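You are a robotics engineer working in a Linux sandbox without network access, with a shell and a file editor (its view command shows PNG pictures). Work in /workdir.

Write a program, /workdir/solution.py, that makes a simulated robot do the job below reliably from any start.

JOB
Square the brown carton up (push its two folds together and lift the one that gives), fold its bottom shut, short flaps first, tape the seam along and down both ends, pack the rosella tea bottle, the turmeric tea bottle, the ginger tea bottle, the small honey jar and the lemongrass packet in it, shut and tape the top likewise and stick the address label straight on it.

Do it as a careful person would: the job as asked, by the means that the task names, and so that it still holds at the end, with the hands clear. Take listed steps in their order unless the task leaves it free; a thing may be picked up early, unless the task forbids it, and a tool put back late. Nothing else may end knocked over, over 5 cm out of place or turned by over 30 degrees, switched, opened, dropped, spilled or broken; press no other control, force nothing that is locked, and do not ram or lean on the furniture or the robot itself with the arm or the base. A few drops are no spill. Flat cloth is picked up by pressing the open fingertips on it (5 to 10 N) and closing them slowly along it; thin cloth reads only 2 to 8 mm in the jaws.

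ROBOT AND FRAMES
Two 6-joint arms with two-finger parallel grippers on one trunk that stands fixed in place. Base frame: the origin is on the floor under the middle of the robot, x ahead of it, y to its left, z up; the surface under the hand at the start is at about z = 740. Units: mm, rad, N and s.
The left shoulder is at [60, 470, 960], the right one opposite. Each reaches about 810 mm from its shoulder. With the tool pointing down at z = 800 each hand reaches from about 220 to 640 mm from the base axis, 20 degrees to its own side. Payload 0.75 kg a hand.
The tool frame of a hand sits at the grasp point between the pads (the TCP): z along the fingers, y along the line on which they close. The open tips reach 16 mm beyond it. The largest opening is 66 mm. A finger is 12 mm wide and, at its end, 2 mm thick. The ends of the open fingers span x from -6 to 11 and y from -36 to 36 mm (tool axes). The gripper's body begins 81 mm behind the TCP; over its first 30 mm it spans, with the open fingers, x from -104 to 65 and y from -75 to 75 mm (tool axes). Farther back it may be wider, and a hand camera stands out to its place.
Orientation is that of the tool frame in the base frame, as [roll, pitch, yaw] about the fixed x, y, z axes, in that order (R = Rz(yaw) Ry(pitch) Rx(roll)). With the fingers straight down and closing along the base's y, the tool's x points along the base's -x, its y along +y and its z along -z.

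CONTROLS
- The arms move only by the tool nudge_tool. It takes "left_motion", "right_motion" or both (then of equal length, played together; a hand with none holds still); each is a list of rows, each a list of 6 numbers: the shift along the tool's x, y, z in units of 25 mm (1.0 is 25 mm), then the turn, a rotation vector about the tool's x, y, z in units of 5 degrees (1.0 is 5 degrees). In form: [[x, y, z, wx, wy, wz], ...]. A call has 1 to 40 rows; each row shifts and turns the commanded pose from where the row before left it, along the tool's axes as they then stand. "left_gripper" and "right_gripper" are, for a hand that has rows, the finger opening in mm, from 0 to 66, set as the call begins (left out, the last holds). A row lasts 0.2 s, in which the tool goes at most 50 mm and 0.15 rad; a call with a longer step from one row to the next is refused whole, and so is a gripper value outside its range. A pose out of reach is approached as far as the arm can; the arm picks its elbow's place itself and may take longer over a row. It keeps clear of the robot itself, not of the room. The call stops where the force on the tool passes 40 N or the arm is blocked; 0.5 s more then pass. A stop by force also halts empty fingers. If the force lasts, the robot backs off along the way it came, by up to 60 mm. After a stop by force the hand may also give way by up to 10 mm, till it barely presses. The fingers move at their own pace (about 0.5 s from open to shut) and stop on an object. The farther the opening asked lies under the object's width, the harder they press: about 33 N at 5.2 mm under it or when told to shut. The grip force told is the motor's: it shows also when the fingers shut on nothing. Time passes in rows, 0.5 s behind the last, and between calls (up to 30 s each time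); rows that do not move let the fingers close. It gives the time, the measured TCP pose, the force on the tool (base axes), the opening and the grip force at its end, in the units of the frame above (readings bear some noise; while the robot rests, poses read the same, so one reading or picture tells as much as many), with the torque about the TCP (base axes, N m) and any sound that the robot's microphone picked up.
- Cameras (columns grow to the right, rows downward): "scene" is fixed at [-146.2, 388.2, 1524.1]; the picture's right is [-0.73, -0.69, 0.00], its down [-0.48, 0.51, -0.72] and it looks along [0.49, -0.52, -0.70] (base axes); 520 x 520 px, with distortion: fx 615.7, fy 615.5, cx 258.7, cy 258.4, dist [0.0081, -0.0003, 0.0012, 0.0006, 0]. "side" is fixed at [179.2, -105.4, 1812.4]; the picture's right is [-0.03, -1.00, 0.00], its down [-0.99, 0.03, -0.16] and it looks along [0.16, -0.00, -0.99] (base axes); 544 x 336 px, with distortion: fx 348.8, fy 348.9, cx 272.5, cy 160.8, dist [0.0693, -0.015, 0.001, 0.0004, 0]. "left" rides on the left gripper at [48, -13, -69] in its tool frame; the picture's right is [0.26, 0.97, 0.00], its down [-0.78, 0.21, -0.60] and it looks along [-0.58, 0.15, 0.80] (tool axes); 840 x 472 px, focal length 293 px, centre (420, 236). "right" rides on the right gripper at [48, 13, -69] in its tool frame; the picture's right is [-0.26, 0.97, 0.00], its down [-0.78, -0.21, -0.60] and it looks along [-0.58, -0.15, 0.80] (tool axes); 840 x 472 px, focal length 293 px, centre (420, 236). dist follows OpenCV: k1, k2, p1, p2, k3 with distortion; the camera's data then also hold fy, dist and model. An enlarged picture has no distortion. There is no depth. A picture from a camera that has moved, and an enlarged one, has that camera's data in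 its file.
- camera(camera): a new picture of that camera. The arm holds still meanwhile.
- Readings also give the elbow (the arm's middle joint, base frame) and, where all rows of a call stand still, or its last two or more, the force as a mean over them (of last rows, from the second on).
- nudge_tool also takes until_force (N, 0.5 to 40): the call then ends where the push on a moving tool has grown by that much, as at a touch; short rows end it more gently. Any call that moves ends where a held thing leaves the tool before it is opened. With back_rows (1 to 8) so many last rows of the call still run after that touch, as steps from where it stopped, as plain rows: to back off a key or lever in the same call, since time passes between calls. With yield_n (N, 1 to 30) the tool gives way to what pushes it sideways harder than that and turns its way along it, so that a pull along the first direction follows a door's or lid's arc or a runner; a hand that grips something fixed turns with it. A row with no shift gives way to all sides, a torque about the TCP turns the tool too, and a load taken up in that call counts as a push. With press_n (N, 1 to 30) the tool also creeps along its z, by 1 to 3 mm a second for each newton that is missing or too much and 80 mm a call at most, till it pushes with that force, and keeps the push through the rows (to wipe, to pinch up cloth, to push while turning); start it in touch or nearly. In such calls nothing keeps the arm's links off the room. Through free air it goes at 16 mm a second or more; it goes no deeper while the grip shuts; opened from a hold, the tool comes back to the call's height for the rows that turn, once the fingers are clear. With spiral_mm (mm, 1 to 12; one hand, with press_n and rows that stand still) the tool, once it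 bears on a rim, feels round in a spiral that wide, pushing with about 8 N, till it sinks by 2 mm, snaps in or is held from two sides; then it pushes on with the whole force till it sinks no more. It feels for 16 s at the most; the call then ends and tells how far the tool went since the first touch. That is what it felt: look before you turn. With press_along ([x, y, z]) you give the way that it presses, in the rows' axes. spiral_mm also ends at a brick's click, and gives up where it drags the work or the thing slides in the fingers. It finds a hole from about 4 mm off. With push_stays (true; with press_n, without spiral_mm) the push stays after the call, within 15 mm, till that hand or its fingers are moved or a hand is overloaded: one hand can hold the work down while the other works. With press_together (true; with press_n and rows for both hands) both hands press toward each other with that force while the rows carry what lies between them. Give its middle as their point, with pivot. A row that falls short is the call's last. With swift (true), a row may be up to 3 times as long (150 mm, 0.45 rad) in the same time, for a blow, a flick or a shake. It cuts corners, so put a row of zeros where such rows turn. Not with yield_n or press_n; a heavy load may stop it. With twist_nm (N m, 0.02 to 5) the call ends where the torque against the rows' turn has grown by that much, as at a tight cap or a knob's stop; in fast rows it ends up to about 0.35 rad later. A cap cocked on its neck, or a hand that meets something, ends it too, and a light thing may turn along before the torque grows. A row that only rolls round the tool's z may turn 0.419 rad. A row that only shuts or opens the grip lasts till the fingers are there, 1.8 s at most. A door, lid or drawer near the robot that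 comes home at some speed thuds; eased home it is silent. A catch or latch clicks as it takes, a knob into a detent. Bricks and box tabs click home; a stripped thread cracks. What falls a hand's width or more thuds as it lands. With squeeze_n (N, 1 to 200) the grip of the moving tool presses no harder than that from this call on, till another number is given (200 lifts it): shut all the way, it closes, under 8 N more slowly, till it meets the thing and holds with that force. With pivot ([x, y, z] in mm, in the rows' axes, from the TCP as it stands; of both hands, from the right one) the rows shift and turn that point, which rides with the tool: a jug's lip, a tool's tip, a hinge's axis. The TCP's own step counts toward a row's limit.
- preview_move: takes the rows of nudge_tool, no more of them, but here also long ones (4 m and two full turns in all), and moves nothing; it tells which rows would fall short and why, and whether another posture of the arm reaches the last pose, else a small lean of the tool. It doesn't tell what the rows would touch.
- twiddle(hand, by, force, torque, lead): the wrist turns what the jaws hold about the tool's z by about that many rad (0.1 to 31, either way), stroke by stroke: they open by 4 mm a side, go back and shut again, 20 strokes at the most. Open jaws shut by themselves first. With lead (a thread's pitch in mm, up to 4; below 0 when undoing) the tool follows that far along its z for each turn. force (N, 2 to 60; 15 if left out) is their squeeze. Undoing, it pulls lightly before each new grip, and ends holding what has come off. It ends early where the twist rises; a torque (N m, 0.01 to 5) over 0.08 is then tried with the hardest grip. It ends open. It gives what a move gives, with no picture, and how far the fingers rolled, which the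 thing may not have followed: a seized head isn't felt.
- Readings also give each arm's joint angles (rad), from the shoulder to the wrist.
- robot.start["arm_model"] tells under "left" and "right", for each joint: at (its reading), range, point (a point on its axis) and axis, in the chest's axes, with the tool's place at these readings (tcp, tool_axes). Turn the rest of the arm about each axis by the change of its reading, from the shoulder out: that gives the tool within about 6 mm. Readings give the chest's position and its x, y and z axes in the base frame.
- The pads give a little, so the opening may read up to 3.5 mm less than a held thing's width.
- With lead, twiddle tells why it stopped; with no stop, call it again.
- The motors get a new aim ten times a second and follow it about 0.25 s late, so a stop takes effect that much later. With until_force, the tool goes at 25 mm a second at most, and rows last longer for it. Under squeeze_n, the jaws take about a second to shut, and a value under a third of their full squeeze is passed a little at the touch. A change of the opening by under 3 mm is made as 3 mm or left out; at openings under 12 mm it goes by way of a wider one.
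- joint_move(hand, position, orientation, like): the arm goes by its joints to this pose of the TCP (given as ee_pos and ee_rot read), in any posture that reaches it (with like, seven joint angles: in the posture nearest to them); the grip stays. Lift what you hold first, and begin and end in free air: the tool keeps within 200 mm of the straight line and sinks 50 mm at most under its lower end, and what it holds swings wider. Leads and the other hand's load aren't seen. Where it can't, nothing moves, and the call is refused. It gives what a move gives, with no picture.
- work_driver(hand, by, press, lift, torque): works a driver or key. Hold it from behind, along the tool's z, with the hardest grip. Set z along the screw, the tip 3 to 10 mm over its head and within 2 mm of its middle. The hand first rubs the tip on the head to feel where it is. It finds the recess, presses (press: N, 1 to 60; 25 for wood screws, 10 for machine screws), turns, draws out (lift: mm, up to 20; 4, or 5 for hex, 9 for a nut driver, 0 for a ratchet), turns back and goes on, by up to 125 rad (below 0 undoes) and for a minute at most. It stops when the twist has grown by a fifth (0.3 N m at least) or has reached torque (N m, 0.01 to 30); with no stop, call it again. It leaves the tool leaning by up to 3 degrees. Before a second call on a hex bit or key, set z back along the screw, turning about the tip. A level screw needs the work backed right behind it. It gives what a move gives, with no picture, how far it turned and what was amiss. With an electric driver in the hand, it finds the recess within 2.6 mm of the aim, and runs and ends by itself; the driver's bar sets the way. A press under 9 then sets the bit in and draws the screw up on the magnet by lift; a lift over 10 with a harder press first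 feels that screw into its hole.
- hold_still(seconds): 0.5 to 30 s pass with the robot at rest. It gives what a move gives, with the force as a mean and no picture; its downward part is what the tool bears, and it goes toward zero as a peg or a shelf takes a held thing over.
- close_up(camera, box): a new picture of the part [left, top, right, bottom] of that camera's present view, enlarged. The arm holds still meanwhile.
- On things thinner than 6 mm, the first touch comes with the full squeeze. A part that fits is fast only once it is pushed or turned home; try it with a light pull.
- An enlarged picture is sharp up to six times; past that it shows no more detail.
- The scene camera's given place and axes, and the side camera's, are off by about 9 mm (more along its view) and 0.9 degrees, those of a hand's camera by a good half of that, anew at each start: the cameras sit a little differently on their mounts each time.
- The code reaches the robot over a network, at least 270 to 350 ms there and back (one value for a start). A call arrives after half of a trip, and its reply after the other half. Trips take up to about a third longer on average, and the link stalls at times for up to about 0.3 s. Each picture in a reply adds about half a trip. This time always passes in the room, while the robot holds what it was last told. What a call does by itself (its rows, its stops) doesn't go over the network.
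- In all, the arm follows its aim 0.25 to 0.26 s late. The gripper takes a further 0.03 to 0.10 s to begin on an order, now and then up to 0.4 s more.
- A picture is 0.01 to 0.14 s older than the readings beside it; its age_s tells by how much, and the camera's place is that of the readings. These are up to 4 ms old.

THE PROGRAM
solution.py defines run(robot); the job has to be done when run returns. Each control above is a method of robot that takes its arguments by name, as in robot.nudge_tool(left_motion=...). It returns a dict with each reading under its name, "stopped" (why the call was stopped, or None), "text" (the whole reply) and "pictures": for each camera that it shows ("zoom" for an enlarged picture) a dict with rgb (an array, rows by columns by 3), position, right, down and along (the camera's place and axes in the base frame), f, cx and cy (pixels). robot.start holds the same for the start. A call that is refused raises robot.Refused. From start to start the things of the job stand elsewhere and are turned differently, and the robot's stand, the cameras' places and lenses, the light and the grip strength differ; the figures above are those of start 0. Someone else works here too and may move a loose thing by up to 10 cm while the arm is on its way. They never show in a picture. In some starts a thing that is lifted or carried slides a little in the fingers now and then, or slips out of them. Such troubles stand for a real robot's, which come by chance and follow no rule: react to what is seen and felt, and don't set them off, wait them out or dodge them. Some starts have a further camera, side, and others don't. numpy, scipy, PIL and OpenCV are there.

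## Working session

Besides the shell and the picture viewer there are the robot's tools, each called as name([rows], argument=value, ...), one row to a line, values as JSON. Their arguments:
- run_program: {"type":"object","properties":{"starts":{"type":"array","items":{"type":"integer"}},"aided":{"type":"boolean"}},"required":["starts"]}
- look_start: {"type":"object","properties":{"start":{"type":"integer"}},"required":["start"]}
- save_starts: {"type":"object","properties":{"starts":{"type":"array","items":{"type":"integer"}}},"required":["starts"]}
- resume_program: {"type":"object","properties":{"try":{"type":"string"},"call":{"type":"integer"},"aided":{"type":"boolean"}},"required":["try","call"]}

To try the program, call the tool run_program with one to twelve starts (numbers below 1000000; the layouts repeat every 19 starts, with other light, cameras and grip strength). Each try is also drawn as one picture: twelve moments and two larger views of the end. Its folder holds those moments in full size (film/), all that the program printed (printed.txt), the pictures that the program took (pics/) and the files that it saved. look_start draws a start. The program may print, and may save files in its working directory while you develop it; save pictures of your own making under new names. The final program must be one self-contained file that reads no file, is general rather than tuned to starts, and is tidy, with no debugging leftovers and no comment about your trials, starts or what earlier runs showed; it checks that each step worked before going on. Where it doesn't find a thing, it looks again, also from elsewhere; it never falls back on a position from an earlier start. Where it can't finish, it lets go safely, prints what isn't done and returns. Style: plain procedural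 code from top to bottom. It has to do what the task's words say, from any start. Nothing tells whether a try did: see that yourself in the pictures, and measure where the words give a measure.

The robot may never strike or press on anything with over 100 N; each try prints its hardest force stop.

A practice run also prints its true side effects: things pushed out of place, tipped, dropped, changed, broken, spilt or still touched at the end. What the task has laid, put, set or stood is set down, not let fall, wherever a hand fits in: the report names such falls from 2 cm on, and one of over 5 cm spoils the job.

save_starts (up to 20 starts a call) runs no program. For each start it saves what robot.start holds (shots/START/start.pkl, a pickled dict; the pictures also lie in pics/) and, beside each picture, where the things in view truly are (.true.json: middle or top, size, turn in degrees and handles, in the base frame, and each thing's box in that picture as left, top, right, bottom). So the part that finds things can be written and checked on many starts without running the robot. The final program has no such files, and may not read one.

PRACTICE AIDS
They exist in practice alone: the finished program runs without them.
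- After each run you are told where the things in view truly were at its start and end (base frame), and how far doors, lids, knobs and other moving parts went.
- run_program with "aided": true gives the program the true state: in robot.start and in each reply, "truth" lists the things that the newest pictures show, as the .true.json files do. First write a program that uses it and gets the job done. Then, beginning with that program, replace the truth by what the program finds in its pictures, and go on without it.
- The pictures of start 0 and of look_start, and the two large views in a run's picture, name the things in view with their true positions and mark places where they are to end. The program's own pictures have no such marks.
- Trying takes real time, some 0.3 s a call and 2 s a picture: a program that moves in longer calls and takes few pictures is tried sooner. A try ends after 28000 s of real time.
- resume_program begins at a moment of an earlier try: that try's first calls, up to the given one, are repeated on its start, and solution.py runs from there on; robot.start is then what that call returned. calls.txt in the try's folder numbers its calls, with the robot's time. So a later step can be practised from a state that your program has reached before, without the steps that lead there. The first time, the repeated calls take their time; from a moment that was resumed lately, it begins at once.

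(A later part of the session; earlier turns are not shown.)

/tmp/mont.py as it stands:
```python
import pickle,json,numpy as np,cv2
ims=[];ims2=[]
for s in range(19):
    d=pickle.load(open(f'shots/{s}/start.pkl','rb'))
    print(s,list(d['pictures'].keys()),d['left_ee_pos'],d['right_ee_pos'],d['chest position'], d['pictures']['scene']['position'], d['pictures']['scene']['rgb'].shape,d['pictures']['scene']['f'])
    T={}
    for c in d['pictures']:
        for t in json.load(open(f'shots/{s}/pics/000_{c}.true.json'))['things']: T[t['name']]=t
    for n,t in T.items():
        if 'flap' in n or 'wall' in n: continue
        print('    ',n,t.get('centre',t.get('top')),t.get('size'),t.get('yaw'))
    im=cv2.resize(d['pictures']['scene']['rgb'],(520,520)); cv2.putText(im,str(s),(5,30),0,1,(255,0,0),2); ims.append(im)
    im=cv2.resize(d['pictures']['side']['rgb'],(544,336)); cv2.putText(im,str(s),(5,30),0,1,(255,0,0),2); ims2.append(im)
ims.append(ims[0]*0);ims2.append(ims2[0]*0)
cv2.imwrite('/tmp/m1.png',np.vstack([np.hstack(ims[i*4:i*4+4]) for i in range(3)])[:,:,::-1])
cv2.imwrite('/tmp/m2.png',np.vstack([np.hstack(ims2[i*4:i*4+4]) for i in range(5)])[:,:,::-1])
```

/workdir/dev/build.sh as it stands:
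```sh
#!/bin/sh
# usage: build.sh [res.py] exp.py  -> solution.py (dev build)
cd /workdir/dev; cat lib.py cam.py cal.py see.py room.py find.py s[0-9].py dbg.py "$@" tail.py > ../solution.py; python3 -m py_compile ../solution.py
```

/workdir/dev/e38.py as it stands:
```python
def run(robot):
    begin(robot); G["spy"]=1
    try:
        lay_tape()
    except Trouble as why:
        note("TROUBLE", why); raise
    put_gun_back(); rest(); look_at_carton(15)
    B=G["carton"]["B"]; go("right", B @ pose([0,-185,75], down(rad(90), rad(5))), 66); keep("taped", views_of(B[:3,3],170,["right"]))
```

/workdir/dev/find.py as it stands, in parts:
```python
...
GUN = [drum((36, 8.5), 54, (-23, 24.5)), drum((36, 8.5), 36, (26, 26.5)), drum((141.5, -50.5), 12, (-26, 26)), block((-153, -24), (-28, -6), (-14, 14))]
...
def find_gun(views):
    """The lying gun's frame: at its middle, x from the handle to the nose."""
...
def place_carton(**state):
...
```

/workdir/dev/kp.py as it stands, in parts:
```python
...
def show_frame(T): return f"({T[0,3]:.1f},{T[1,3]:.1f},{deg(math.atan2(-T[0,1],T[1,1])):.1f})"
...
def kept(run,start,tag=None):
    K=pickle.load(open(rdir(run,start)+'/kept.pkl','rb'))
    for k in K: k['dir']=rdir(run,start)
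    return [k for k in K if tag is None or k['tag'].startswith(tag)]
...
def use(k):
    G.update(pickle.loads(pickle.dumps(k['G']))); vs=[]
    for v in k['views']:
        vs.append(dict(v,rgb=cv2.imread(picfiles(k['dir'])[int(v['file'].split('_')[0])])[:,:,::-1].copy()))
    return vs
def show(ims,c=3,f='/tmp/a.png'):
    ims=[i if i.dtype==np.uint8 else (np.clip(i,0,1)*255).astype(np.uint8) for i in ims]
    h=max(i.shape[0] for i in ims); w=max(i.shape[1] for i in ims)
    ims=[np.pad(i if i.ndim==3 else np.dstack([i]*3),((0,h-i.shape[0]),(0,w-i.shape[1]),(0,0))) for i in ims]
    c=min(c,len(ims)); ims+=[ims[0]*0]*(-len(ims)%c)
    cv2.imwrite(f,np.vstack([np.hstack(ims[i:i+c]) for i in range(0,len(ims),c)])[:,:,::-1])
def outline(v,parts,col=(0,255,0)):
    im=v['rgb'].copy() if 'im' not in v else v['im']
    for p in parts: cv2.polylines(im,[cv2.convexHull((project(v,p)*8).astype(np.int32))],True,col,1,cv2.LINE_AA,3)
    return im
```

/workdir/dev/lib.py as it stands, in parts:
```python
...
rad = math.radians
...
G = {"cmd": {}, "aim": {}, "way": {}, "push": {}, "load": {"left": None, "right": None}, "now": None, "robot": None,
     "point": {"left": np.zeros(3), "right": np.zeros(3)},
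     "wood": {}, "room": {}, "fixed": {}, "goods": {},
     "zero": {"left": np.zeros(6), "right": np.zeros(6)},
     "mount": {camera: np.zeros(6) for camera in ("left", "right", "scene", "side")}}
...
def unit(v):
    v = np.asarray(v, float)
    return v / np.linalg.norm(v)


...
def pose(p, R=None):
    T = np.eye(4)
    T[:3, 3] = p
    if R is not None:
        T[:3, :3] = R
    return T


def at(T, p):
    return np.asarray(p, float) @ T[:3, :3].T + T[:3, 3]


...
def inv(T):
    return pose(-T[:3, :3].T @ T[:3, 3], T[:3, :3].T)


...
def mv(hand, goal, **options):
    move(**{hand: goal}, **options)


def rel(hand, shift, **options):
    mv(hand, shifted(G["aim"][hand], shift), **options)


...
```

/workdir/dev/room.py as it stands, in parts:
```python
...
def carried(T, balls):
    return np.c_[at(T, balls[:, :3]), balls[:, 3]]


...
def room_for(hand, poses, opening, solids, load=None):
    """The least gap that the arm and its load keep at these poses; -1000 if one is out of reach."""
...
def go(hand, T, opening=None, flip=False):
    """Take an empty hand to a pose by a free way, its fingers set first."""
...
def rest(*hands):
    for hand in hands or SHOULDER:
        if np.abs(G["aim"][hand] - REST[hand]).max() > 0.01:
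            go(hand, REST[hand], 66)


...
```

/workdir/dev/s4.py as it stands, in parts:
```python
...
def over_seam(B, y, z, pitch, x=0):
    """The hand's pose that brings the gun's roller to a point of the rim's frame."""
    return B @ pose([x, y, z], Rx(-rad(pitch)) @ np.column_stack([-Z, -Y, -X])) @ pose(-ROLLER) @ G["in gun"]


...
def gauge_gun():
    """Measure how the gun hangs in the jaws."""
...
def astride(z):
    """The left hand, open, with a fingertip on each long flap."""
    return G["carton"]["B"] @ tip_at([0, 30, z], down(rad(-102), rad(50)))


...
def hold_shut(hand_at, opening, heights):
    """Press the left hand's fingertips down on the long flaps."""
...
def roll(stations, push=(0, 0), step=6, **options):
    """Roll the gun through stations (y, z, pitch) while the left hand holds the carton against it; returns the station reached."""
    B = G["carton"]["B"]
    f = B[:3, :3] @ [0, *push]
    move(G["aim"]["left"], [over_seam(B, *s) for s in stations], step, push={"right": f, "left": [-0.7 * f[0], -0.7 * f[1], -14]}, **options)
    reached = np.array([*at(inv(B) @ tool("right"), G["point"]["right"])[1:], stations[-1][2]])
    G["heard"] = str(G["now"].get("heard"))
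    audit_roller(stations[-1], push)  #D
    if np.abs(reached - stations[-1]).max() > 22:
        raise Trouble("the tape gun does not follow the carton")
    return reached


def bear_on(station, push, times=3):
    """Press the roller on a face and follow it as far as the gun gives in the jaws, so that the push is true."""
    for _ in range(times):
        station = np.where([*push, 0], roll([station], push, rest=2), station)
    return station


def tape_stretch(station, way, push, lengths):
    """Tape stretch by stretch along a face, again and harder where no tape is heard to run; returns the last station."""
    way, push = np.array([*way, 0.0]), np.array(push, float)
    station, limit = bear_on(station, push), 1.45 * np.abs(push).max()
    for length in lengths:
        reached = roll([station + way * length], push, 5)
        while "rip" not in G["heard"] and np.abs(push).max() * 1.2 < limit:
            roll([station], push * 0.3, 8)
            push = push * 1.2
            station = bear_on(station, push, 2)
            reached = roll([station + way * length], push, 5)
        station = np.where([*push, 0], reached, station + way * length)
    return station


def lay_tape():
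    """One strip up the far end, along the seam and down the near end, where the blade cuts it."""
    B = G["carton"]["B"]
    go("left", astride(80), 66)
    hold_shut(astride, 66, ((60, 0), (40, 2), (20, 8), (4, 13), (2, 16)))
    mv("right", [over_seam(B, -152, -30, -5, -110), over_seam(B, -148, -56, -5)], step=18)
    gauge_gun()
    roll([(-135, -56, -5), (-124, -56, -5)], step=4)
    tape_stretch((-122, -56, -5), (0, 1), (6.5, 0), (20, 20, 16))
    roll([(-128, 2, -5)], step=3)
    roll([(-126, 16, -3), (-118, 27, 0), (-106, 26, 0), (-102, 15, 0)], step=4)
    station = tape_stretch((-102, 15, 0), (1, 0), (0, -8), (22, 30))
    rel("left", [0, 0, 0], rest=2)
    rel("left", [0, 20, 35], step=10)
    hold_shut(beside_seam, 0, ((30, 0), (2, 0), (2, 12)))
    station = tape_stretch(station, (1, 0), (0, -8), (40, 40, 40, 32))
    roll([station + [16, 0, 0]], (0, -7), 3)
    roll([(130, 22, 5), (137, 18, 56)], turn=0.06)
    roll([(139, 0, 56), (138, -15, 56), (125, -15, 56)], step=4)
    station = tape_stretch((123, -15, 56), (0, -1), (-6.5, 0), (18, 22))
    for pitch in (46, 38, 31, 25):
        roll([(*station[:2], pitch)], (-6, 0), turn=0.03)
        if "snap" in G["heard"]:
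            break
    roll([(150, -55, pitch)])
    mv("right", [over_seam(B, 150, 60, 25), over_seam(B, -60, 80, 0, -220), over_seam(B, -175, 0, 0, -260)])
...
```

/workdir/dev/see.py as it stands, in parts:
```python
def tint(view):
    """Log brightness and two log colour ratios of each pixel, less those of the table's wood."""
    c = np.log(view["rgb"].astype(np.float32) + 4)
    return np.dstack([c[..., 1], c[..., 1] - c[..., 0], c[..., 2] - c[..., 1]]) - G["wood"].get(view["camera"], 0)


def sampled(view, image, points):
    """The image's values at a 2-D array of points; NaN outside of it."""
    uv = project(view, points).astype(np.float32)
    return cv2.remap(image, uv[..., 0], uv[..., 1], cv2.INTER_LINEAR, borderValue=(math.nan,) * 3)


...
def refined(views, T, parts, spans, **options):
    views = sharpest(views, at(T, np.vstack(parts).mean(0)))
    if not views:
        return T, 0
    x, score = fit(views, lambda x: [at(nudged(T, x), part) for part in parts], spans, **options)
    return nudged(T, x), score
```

View /tmp/a.png

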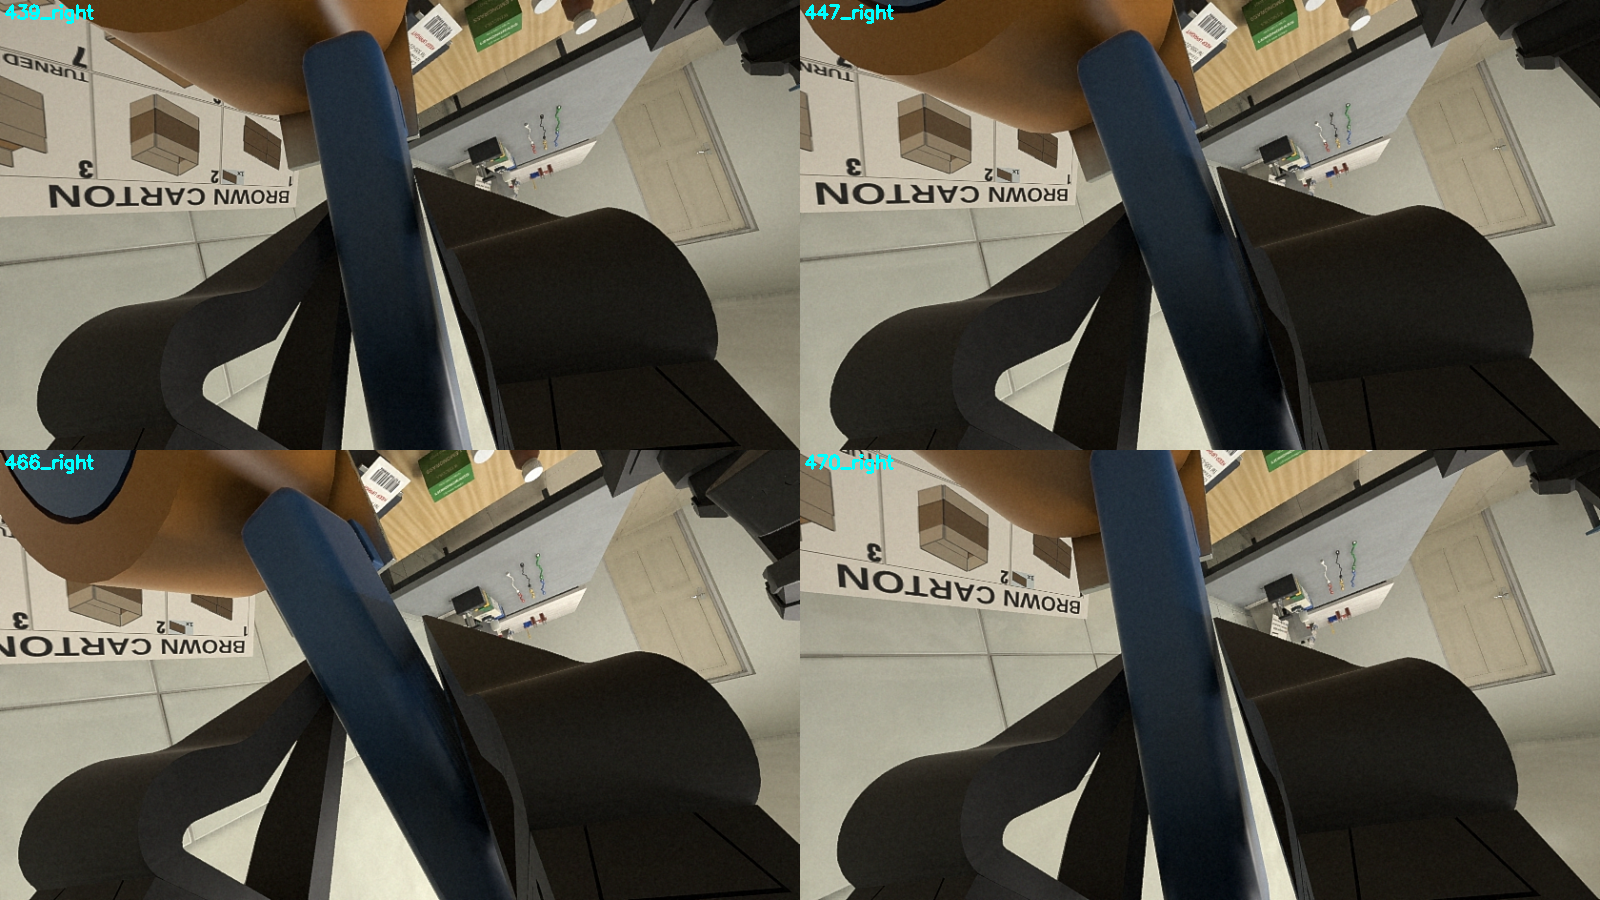

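```bash
cd /workdir/dev
python3 - <<'E'
s=open('s4.py').read()
i=s.index('def bear_on(')
s=s[:i]+'''def tape_stretch(station, way, push, lengths):
    """Tape stretch by stretch along a face, again and harder where no tape is heard to run; returns the last station.

    Downward the arm is stiff, so on top the aim follows the height at which the roller is found."""
    way, push, level = np.array([*way, 0.0]), np.array(push, float), np.array([0, push[1] != 0, 0])
    for _ in range(1 + level.any()):
        station = np.where(level, roll([station], push, rest=2), station)
    limit = 1.3 * np.abs(push).max()
    for length in lengths:
        reached = roll([station + way * length], push, 5)
        while "rip" not in G["heard"] and np.abs(push).max() < limit:
            roll([station], push * 0.3, 8)
            push = push * 1.18
            roll([station], push, rest=2)
            reached = roll([station + way * length], push, 5)
        station = np.where(level, reached, station + way * length)
    return station


def first_pitch():
    """How far the gun's nose can be turned toward the far end before the hand nears the board or the end of its reach."""
    B, butt = G["carton"]["B"], carried(inv(G["in gun"]), np.array([[-143, -17, 0, 20.0]]))
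    for pitch in (-24, -21, -18, -15):
        if room_for("right", [over_seam(B, -138, z, pitch) for z in (-56, 8)], 22, G["room"]["board"], butt) > 12:
            return pitch
    return -12


def lay_tape():
    """One strip up the far end, along the seam and down the near end, where the blade cuts it."""
    B, pitch = G["carton"]["B"], first_pitch()
    go("left", astride(80), 66)
    hold_shut(astride, 66, ((60, 0), (40, 2), (20, 8), (4, 13), (2, 16)))
    mv("right", [over_seam(B, -152, -30, -5, -110), over_seam(B, -142, -56, pitch + 4)], step=18)
    gauge_gun()
    roll([(-135, -56, pitch), (-124, -56, pitch)], step=4)
    tape_stretch((-124, -56, pitch), (0, 1), (6.5, 0), (28, 30))
    roll([(-130, 4, pitch)], step=3)
    roll([(-128, 22, pitch / 2), (-118, 34, 0)], step=5)
    gauge_gun()
    roll([(-106, 28, 0), (-102, 15, 0)], step=3)
    station = tape_stretch((-102, 15, 0), (1, 0), (0, -7.5), (22, 30))
    rel("left", [0, 0, 0], rest=2)
    rel("left", [0, 20, 35], step=10)
    hold_shut(beside_seam, 0, ((30, 0), (2, 0), (2, 12)))
    station = tape_stretch(station, (1, 0), (0, -7.5), (40, 40, 40, 32))
    roll([station + [16, 0, 0]], (0, -7), 3)
    roll([(130, 24, 5), (138, 18, 60)], turn=0.06)
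    gauge_gun()
    roll([(140, 0, 60), (138, -14, 60), (124, -14, 60)], step=4)
    station = tape_stretch((124, -14, 60), (0, -1), (-6.5, 0), (18, 22))
    for pitch in (48, 40, 33, 26):
        roll([(*station[:2], pitch)], (-6, 0), turn=0.03)
        if "snap" in G["heard"]:
            break
    roll([(150, -55, pitch)])
    mv("right", [over_seam(B, 150, 60, 25), over_seam(B, -60, 80, 0, -220), over_seam(B, -175, 0, 0, -260)])
    rel("left", [0, 0, 0], rest=2)
    rel("left", [0, 30, 60], step=10)
    place_carton(flaps=[90, 90, 90, 90])
    rest("left")
'''
s=s.replace("if np.abs(reached - stations[-1]).max() > 22:","if np.abs(reached - stations[-1]).max() > 27:")
open('s4.py','w').write(s)
E
./build.sh res.py e38.py && echo ok
```

```text
ok
```

resume_program(try="067_start3", call=376, aided=true)

```text
start 3: the program ran to its end; ended at 921 s after 128 calls; force stops 0; side effects: none; picture: runs/069_start3/film.png
truly, at the start (base frame, mm): brown carton middle [349.0, -175.0, 742.0], turned -75.0 degrees; rosella tea bottle middle [310.0, 1.0, 795.0], turned 140.0 degrees; brown carton inside top [291.0, -190.0, 818.0], turned -75.0 degrees; turmeric tea bottle middle [402.0, 162.0, 795.0], turned 49.0 degrees; ginger tea bottle middle [344.0, 283.0, 795.0], turned -18.0 degrees; small honey jar middle [407.0, 50.0, 772.0], turned -82.0 degrees; lemongrass packet middle [466.0, 251.0, 770.0], turned 174.0 degrees; address label middle [572.0, 131.0, 815.0], turned -82.0 degrees; brown carton left wall middle [340.0, -141.0, 748.0], turned to 2.0 degrees (shut 90.0, open 0.0); brown carton left top flap middle [436.0, -114.0, 748.0], turned to 0.0 degrees (shut 90.0, open 0.0); brown carton front top flap middle [449.0,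 -147.0, 742.0], turned to 0.0 degrees (shut 90.0, open 0.0); brown carton back wall middle [389.0, -319.0, 751.0], turned to 178.0 degrees (shut 90.0, open 0.0); brown carton left bottom flap middle [243.0, -167.0, 748.0], turned to 0.0 degrees (shut 90.0, open 0.0); brown carton front bottom flap middle [249.0, -202.0, 742.0], turned to 0.0 degrees (shut 90.0, open 0.0); brown carton back top flap middle [489.0, -292.0, 751.0], turned to 0.0 degrees (shut 90.0, open 0.0); brown carton back bottom flap middle [288.0, -347.0, 751.0], turned to 0.0 degrees (shut 90.0, open 0.0)
truly, at the end (base frame, mm): brown carton middle [319.0, -223.0, 881.0], turned -20.0 degrees; rosella tea bottle middle [276.0, 89.0, 795.0], turned 140.0 degrees; brown carton inside top [345.0, -151.0, 941.0], turned -20.0 degrees; turmeric tea bottle middle [402.0, 162.0, 795.0], turned 49.0 degrees; ginger tea bottle middle [344.0, 283.0, 795.0], turned -18.0 degrees; small honey jar middle [407.0, 50.0, 772.0], turned -82.0 degrees; lemongrass packet middle [466.0, 251.0, 770.0], turned 174.0 degrees; address label middle [572.0, 131.0, 815.0], turned -82.0 degrees; brown carton right bottom flap middle [419.0, -175.0, 939.0], turned to 96.3 degrees (shut 90.0, open 0.0); brown carton right wall middle [454.0, -190.0, 881.0], turned to 87.4 degrees (shut 90.0, open 0.0); brown carton back bottom flap middle [365.0, -117.0, 947.0], turned to 90.5 degrees (shut 90.0, open 0.0); brown carton front bottom flap middle [332.0, -187.0, 947.0], turned to 90.4 degrees (shut 90.0, open 0.0); brown carton back wall middle [378.0, -81.0, 881.0], turned to 92.6 degrees (shut 90.0, open 0.0); brown carton right top flap middle [454.0, -190.0, 781.0], turned to -0.0 degrees (shut 90.0, open 0.0); brown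 carton left bottom flap middle [278.0, -128.0, 938.0], turned to 97.8 degrees (shut 90.0, open 0.0); leaflet middle [758.0, -195.0, 873.0], turned -87.0 degrees
truly, parts that move: brown carton left wall turns from 90 (shut) to 0 (open) degrees: 2 at the start, 2 to 87.4 on the way, 87.4 at the end; brown carton left top flap turns from 90 (shut) to 0 (open) degrees: 0 at the start, 0 to 0 on the way, 0 at the end; brown carton front top flap turns from 90 (shut) to 0 (open) degrees: 0 at the start, 0 to 1.4 on the way, 1.4 at the end; brown carton back wall turns from 90 (shut) to 0 (open) degrees: 178 at the start, 92.6 to 178 on the way, 92.6 at the end; brown carton left bottom flap turns from 90 (shut) to 0 (open) degrees: 0 at the start, 0 to 97.9 on the way, 97.8 at the end; brown carton front bottom flap turns from 90 (shut) to 0 (open) degrees: 0 at the start, 0 to 90.5 on the way, 90.4 at the end; brown carton back top flap turns from 90 (shut) to 0 (open) degrees: 0 at the start, 0 to 0 on the way, 0 at the end; brown carton back bottom flap turns from 90 (shut) to 0 (open) degrees: 0 at the start, 0 to 90.5 on the way, 90.5 at the end
```

```bash
cd /workdir/dev; ./log | cut -c1-220
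```

```text
## /workdir/runs/069_start3
hold #384 t=738 |l [314 -137 964] e=[-1 -2 2] F=[0 4 23] g=65.9
 C=[320 -222 881] -19.7/90 bb=90 fb=90 lb=98 lw=87 rb=96 rw=87
gauge [0. 0.6 -0.7 0.4] 0.64
 gun off: centre [3. 1.4 -1.1] roller [1.9 -1.6 0.1]
roll #390 [-124 -56 -18] [0 0] fk [-2 -126 -57] true [-3 -126 -56] C [-78 5]
roll #392 [-124 -56 -18] [6.5 0.] fk [1 -114 -55] rip true [2 -126 -61] C [-77 5]
roll #394 [-124 -28 -18] [6.5 0.] fk [3 -111 -26] true [4 -127 -33] C [-77 5]
roll #396 [-124 -56 -18] [2. 0.] fk [3 -113 -54] rip, snap true [6 -127 -61] C [-77 5]
roll #398 [-124 -56 -18] [7.7 0.] fk [3 -111 -53] rip true [7 -127 -61] C [-77 5]
roll #400 [-124 -28 -18] [7.7 0.] fk [6 -106 -25] rip true [7 -126 -35] C [-77 5]
roll #402 [-124 2 -18] [7.7 0.] fk [5 -104 11] rip true [10 -125 0] C [-77 5]
roll #404 [-130 4 -18] [0 0] fk [-1 -130 6] true [6 -137 1] C [-77 5]
roll #406 [-118 34 0] [0 0] fk [-2 -119 33] true [4 -122 32] C [-77 5]
gauge [2. 2.8 0.5 1.] 0.69
 gun off: centre [3. 2.2 -0.8] roller [2.5 0.7 -0.]
roll #412 [-102 15 0] [0 0] fk [-1 -105 14] true [-1 -106 15] C [-77 5]
roll #414 [-102 15 0] [0. -7.5] fk [-3 -106 11] true [-5 -105 12] C [-77 5]
roll #416 [-102 11 0] [0. -7.5] fk [-2 -106 10] rip true [-2 -105 12] C [-77 5]
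roll #418 [-80 10 0] [0. -7.5] fk [-2 -88 11] rip true [-3 -87 12] C [-77 5]
roll #420 [-50 11 0] [0. -7.5] fk [-2 -60 10] rip true [-3 -57 12] C [-77 5]
hold #426 t=792 |l [378 -98 965] e=[0 0 1] F=[0 0 19] g=0.0
 C=[319 -222 881] -19.7/90 bb=90 fb=90 lb=98 lw=87 rb=96 rw=87
roll #427 [-50 10 0] [0. -7.5] fk [-2 -58 10] true [-4 -55 13] C [-78 5]
roll #429 [-50 10 0] [0. -7.5] fk [-2 -58 10] true [-4 -55 13] C [-78 5]
roll #431 [-10 10 0] [0. -7.5] fk [-2 -18 11] rip, rip true [-3 -15 13] C [-78 5]
roll #433 [30 11 0] [0. -7.5] fk [-1 21 11] rip true [-5 24 12] C [-78 5]
roll #435 [70 11 0] [0. -7.5] fk [0 62 11] rip true [-3 65 12] C [-78 5]
roll #437 [102 11 0] [0. -7.5] fk [0 95 11] rip true [-3 97 13] C [-78 5]
roll #439 [118 11 0] [0 -7] fk [-2 114 7] true [-6 118 9] C [-78 5]
roll #442 [138 18 60] [0 0] fk [-1 136 17] true [7 135 14] C [-78 5]
gauge [2.2 4.7 0.3 -2.3] 0.71
 gun off: centre [2.1 -0.6 -0.9] roller [-0.1 -6.4 -0.2]
roll #448 [124 -14 60] [0 0] fk [-1 128 -16] true [1 128 -15] C [-78 5]
roll #450 [124 -14 60] [-6.5 0.] fk [0 118 -12] rip true [-4 126 -19] C [-78 5]
roll #452 [124 -32 60] [-6.5 0.] fk [-2 114 -24] true [-11 125 -35] C [-78 5]
roll #454 [124 -14 60] [-2. 0.] fk [-3 114 -12] true [-10 128 -25] C [-78 5]
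roll #456 [124 -14 60] [-7.7 0.] fk [-3 112 -9] true [-10 126 -23] C [-78 5]
roll #458 [124 -32 60] [-7.7 0.] fk [-2 111 -24] rip true [-10 126 -39] C [-78 5]
roll #460 [124 -54 60] [-7.7 0.] fk [-2 111 -46] true [-11 126 -61] C [-78 5]
roll #462 [124 -32 60] [-2.3 0.] fk [-4 113 -30] true [-13 128 -43] C [-78 5]
roll #464 [124 -32 60] [-9.1 0.] fk [-4 111 -26] true [-12 126 -41] C [-80 5]
roll #466 [124 -54 60] [-9.1 0.] fk [0 110 -43] true [-13 126 -59] C [-80 5]
roll #468 [124 -54 48] [-6 0] fk [-3 107 -49] true [-12 126 -62] C [-80 5]
roll #470 [124 -54 40] [-6 0] fk [-3 107 -47] snap true [-13 128 -58] C [-80 5]
roll #472 [150 -55 40] [0 0] fk [1 148 -53] true [-10 171 -63] C [-80 5]
gun 0.71 0.61 (473,-549,26)
carton 0.43 #500 (349,-151,71) shear -1 flaps [90 90 90 90] | off [2.1 -0.4 0.5] yaw 0.4 th 87 [90.5, 90.4, 97.8, 96.3]
END 504 919
```

```bash
cd /workdir/dev; ./mont.py -c 2 -w 800 $(ls /workdir/runs/069_start3/pics/*.png | sort | tail -7 | sed -n '1p;5p;6p;7p')
```

```text
['/workdir/runs/069_start3'] 4
```

View /tmp/a.png

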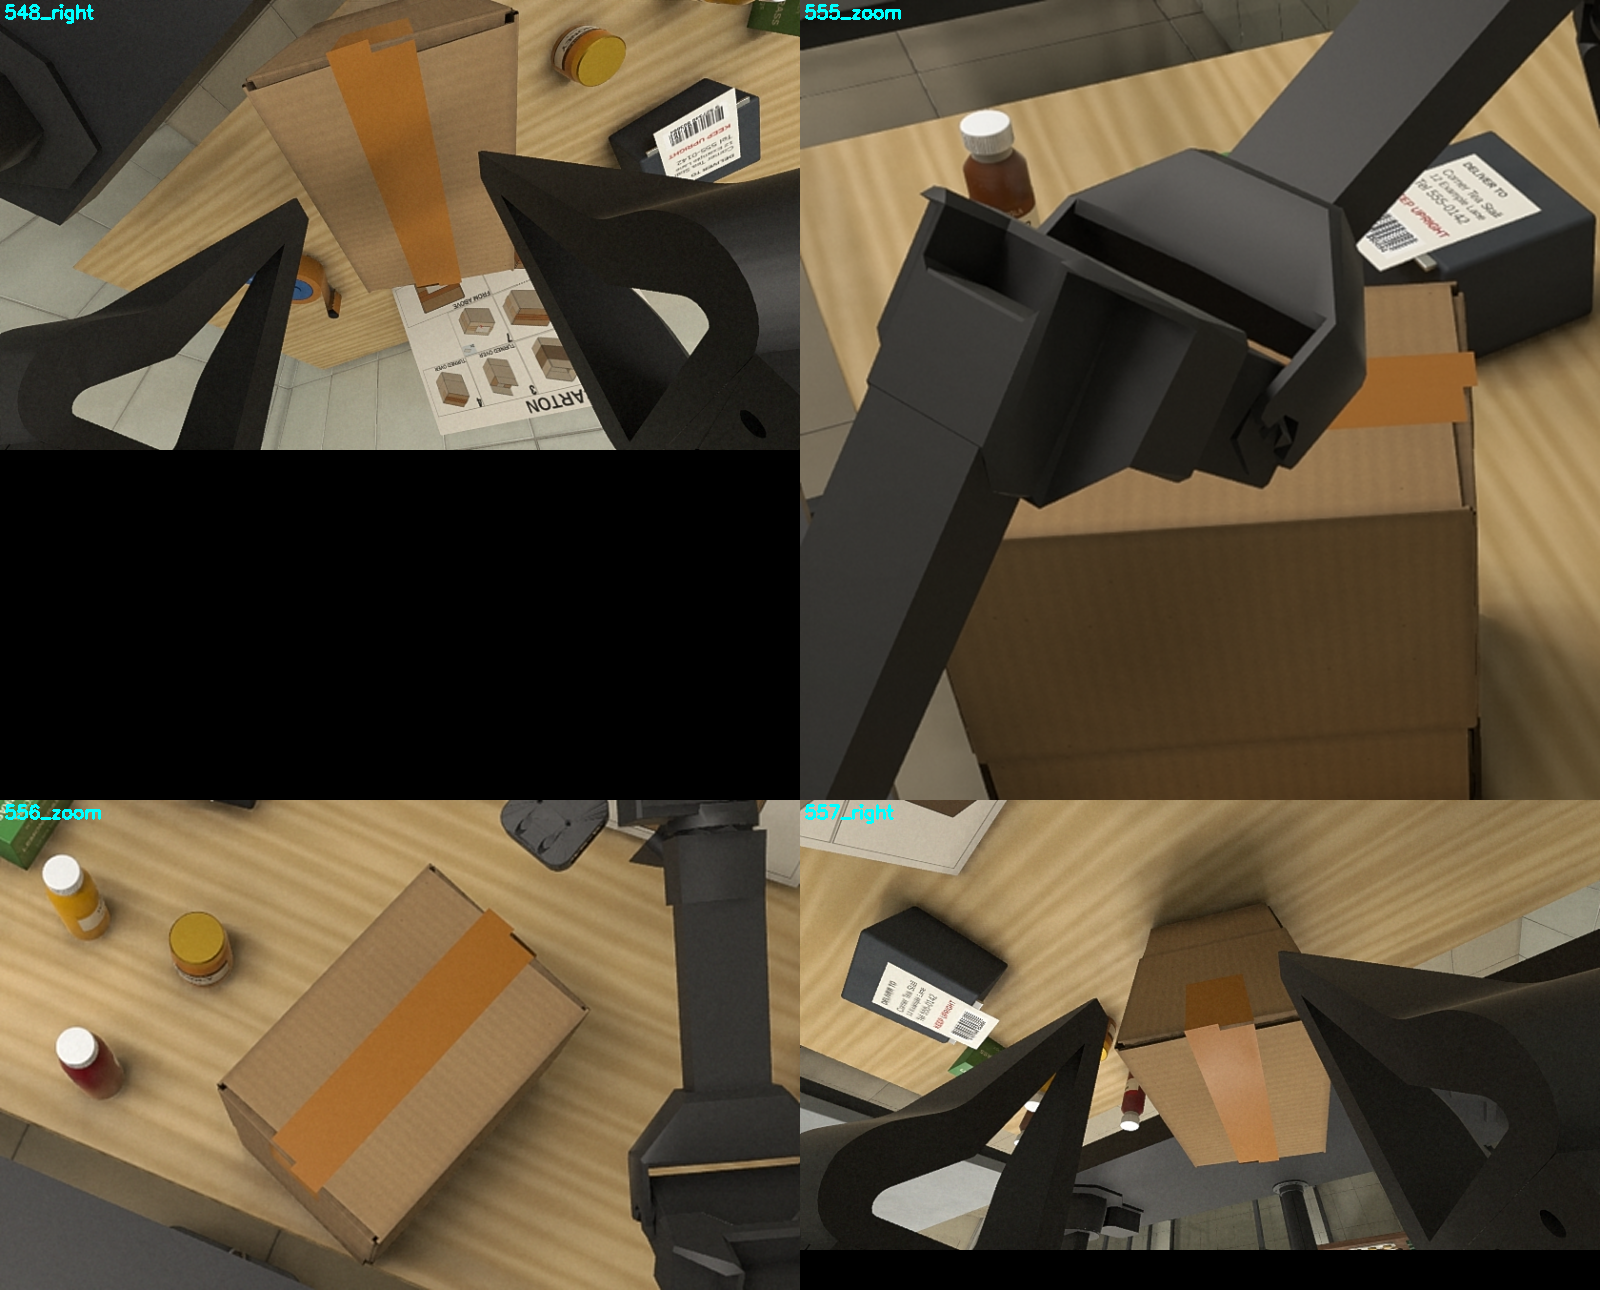

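```bash
cd /workdir/dev; ls ../runs/069_start3/film; ./mont.py -c 2 -w 700 $(ls /workdir/runs/069_start3/pics/*zoom.png | sort | tail -6 | sed -n '1p;3p') $(ls /workdir/runs/069_start3/film/*.png | tail -2)
```

```text
00_724s.png
01_724s.png
02_767s.png
03_767s.png
04_807s.png
05_807s.png
06_851s.png
07_851s.png
08_897s.png
09_897s.png
10_921s.png
11_921s.png
['/workdir/runs/069_start3'] 4
```

View /tmp/a.png

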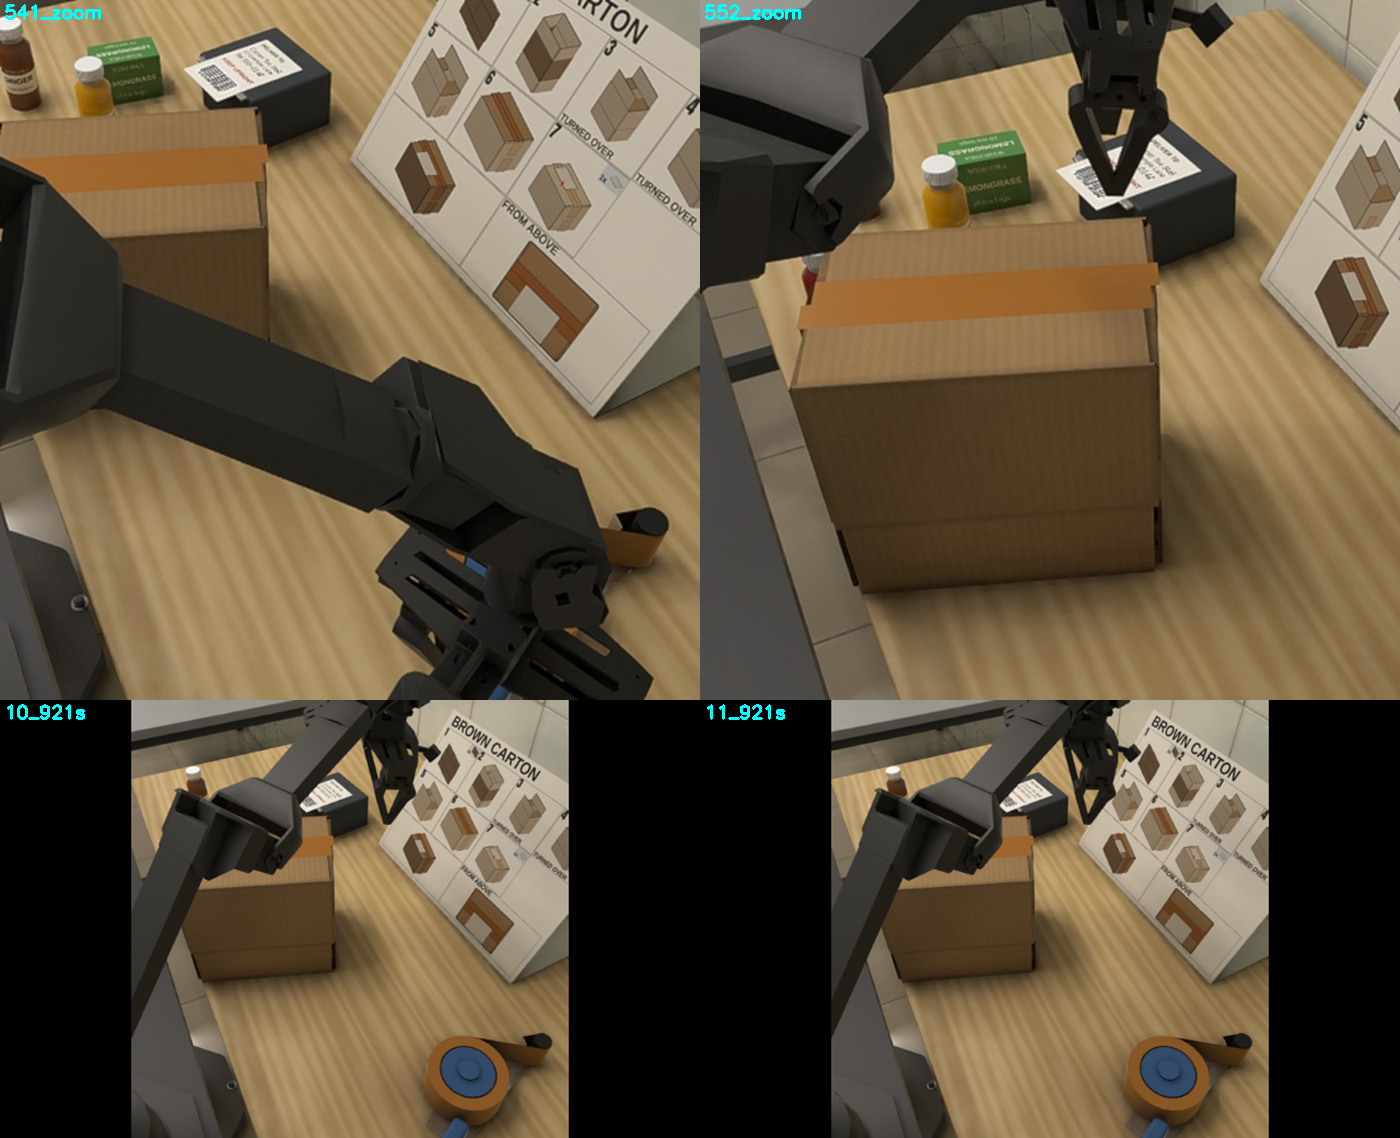

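```bash
cd /workdir/dev; cat > t10.py <<'E'
exec(open('/workdir/dev/kp.py').read())
ks=kept(69,3); vs=use(ks[-2])+use(ks[-1]); B=G['carton']['B']; sh=math.tan(rad(G['carton']['shear']))
def face(kind):
    xs=np.array([-50,-12,12,50.])
    if kind==0: return np.array([[[x,y,3] for x in xs] for y in np.arange(-100,101,20.)]),Z
    return np.array([[[x,kind*113.5+x*sh,z] for x in xs] for z in np.arange(-12,-85,-10.)]),kind*Y
for v in vs:
    for kind in (0,-1,1):
        P,n=face(kind); P=at(B,P); cos=unit(v['T'][:3,3]-P.mean((0,1)))@B[:3,:3]@n
        if cos<0.08: continue
        c=sampled(v,cv2.blur(tint(v),(3,3)),P); d=c[:,1:3]-c[:,[0,3]]
        print(v['file'],kind,round(cos,2),'ref',np.nanmedian(c[:,[0,3]],(0,1)),'\n  da',(d[...,1].mean(1)*100).round(),'\n  db',(d[...,2].mean(1)*100).round())
E
python3 t10.py 2>&1 | grep -v -i warn
```

```text
495_right 0 0.78 ref [-0.18 -0.06 -0.01] 
  da [-19. -20. -19. -20. -20. -19. -21. -19. -21. -21. -21.] 
  db [-40. -38. -41. -42. -42. -42. -39. -43. -47. -53. -53.]
495_right 1 0.11 ref [-0.4  -0.05  0.02] 
  da [-18. -15. -16. -16.  -7.  -1.  -1.  nan] 
  db [-38. -33. -32. -31. -15.  -1.   2.  nan]
498_right 0 0.77 ref [-0.13 -0.05 -0.  ] 
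  da [ -8.  -1.   0.  -7. -11.  -9.  -4.  -2.  -2.  -4. -11.] 
  db [  2.  15.  13.  -0. -10.  -3.   6.  11.  10.   4. -11.]
498_right -1 0.14 ref [-0.68 -0.09 -0.09] 
  da [-12. -13. -14. -13. -12. -11.  -5.  -1.] 
  db [-18. -20. -26. -26. -27. -20.  -6.   1.]
499_zoom 0 0.62 ref [ 0.02 -0.03 -0.  ] 
  da [-18. -19. -19. -19. -19. -19. -20. -19. -19. -17. -17.] 
  db [-34. -34. -36. -40. -40. -39. -38. -38. -35. -30. -24.]
500_zoom 0 0.97 ref [-0.12 -0.05 -0.  ] 
  da [-31. -29. -29. -21. -22. -21. -21. -21. -20. -19. -18.] 
  db [-62. -59. -58. -53. -51. -48. -46. -45. -39. -40. -35.]
500_zoom 1 0.09 ref [-0.4  -0.05  0.03] 
  da [-13. -13. -12. -11.  -9.  -7.  -4.  -3.] 
  db [-25. -26. -24. -22. -17. -13.  -8.  -4.]
502_zoom 0 0.62 ref [-0.68  0.11  0.19] 
  da [-19. -19.  -5.   9.   4.   6.   9.  10.  -1.   0.   0.] 
  db [-36. -37.  -7.  11.   5.   8.  12.  10.   0.  -2.  -0.]
503_zoom 0 0.97 ref [-0.13 -0.05  0.  ] 
  da [-23. -22. -21. -21. -20. -20. -20. -20. -20. -19. -19.] 
  db [-58. -54. -49. -52. -48. -47. -44. -42. -39. -38. -34.]
503_zoom 1 0.09 ref [-0.37 -0.05  0.03] 
  da [-15. -15. -14. -12.  -9.  -5.  -2.  -0.] 
  db [-25. -26. -25. -21. -16. -10.  -5.  -3.]
504_right 0 0.49 ref [-0.08 -0.05  0.  ] 
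  da [ -9.  -5.  -4.  -7.  -9. -11. -12. -13. -13. -13. -21.] 
  db [ -1.   3.   6.   2.  -4.  -8. -10. -15. -16. -18. -29.]
504_right -1 0.56 ref [-0.65 -0.09 -0.12] 
  da [-19. -20. -19. -20. -20. -10.  -0.   0.] 
  db [-52. -51. -55. -52. -58. -22.   1.  -2.]
```

```bash
cd /workdir/dev; cat > t10.py <<'E'
exec(open('/workdir/dev/kp.py').read())
k=kept(67,3,'hover')[0]; vs=use(k); K=G['gun']
for d in ((0,0),(6,0),(15,0),(25,0),(-25,0),(50,0),(-50,0),(0,20),(30,30)):
    K2=K@pose([*d,0]); out=[]
    for v in (vs,vs[:1],vs[:2]):
        T,s=refined(v,K2,GUN,(8,6,4),dark=True); out.append(f"{s:.2f} {at(inv(K),T[:3,3])[:2].round()}")
    print(d,out)
print(show_frame(K),show_frame(find_gun(vs)))
show([outline(v,[at(K,p) for p in GUN]) for v in vs],2)
E
python3 t10.py 2>&1 | grep -v -i warn
```

```text
(0, 0) ['0.59 [-0.  0.]', '0.00 [0. 0.]', '0.49 [2. 4.]']
(6, 0) ['0.59 [-0.  0.]', '0.00 [6. 0.]', '0.48 [2. 5.]']
(15, 0) ['0.58 [ 0. -0.]', '0.00 [15.  0.]', '0.44 [12.  5.]']
(25, 0) ['0.36 [20.  0.]', '0.00 [25.  0.]', '0.41 [27. -8.]']
(-25, 0) ['0.38 [-20.   2.]', '0.00 [-25.   0.]', '0.43 [-27.   3.]']
(50, 0) ['0.28 [48. -3.]', '0.00 [50.  0.]', '0.34 [53.  3.]']
(-50, 0) ['0.33 [-58.   1.]', '0.00 [-50.   0.]', '0.44 [-53.  10.]']
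(0, 20) ['0.47 [2. 9.]', '0.00 [-0. 20.]', '0.49 [ 4. 11.]']
(30, 30) ['0.28 [27. 31.]', '0.00 [30. 30.]', '0.31 [33. 30.]']
gun 0.72 0.6 (469.5,-557.4,25.8)
(469.8,-557.5,26.1) (469.5,-557.4,25.8)
```

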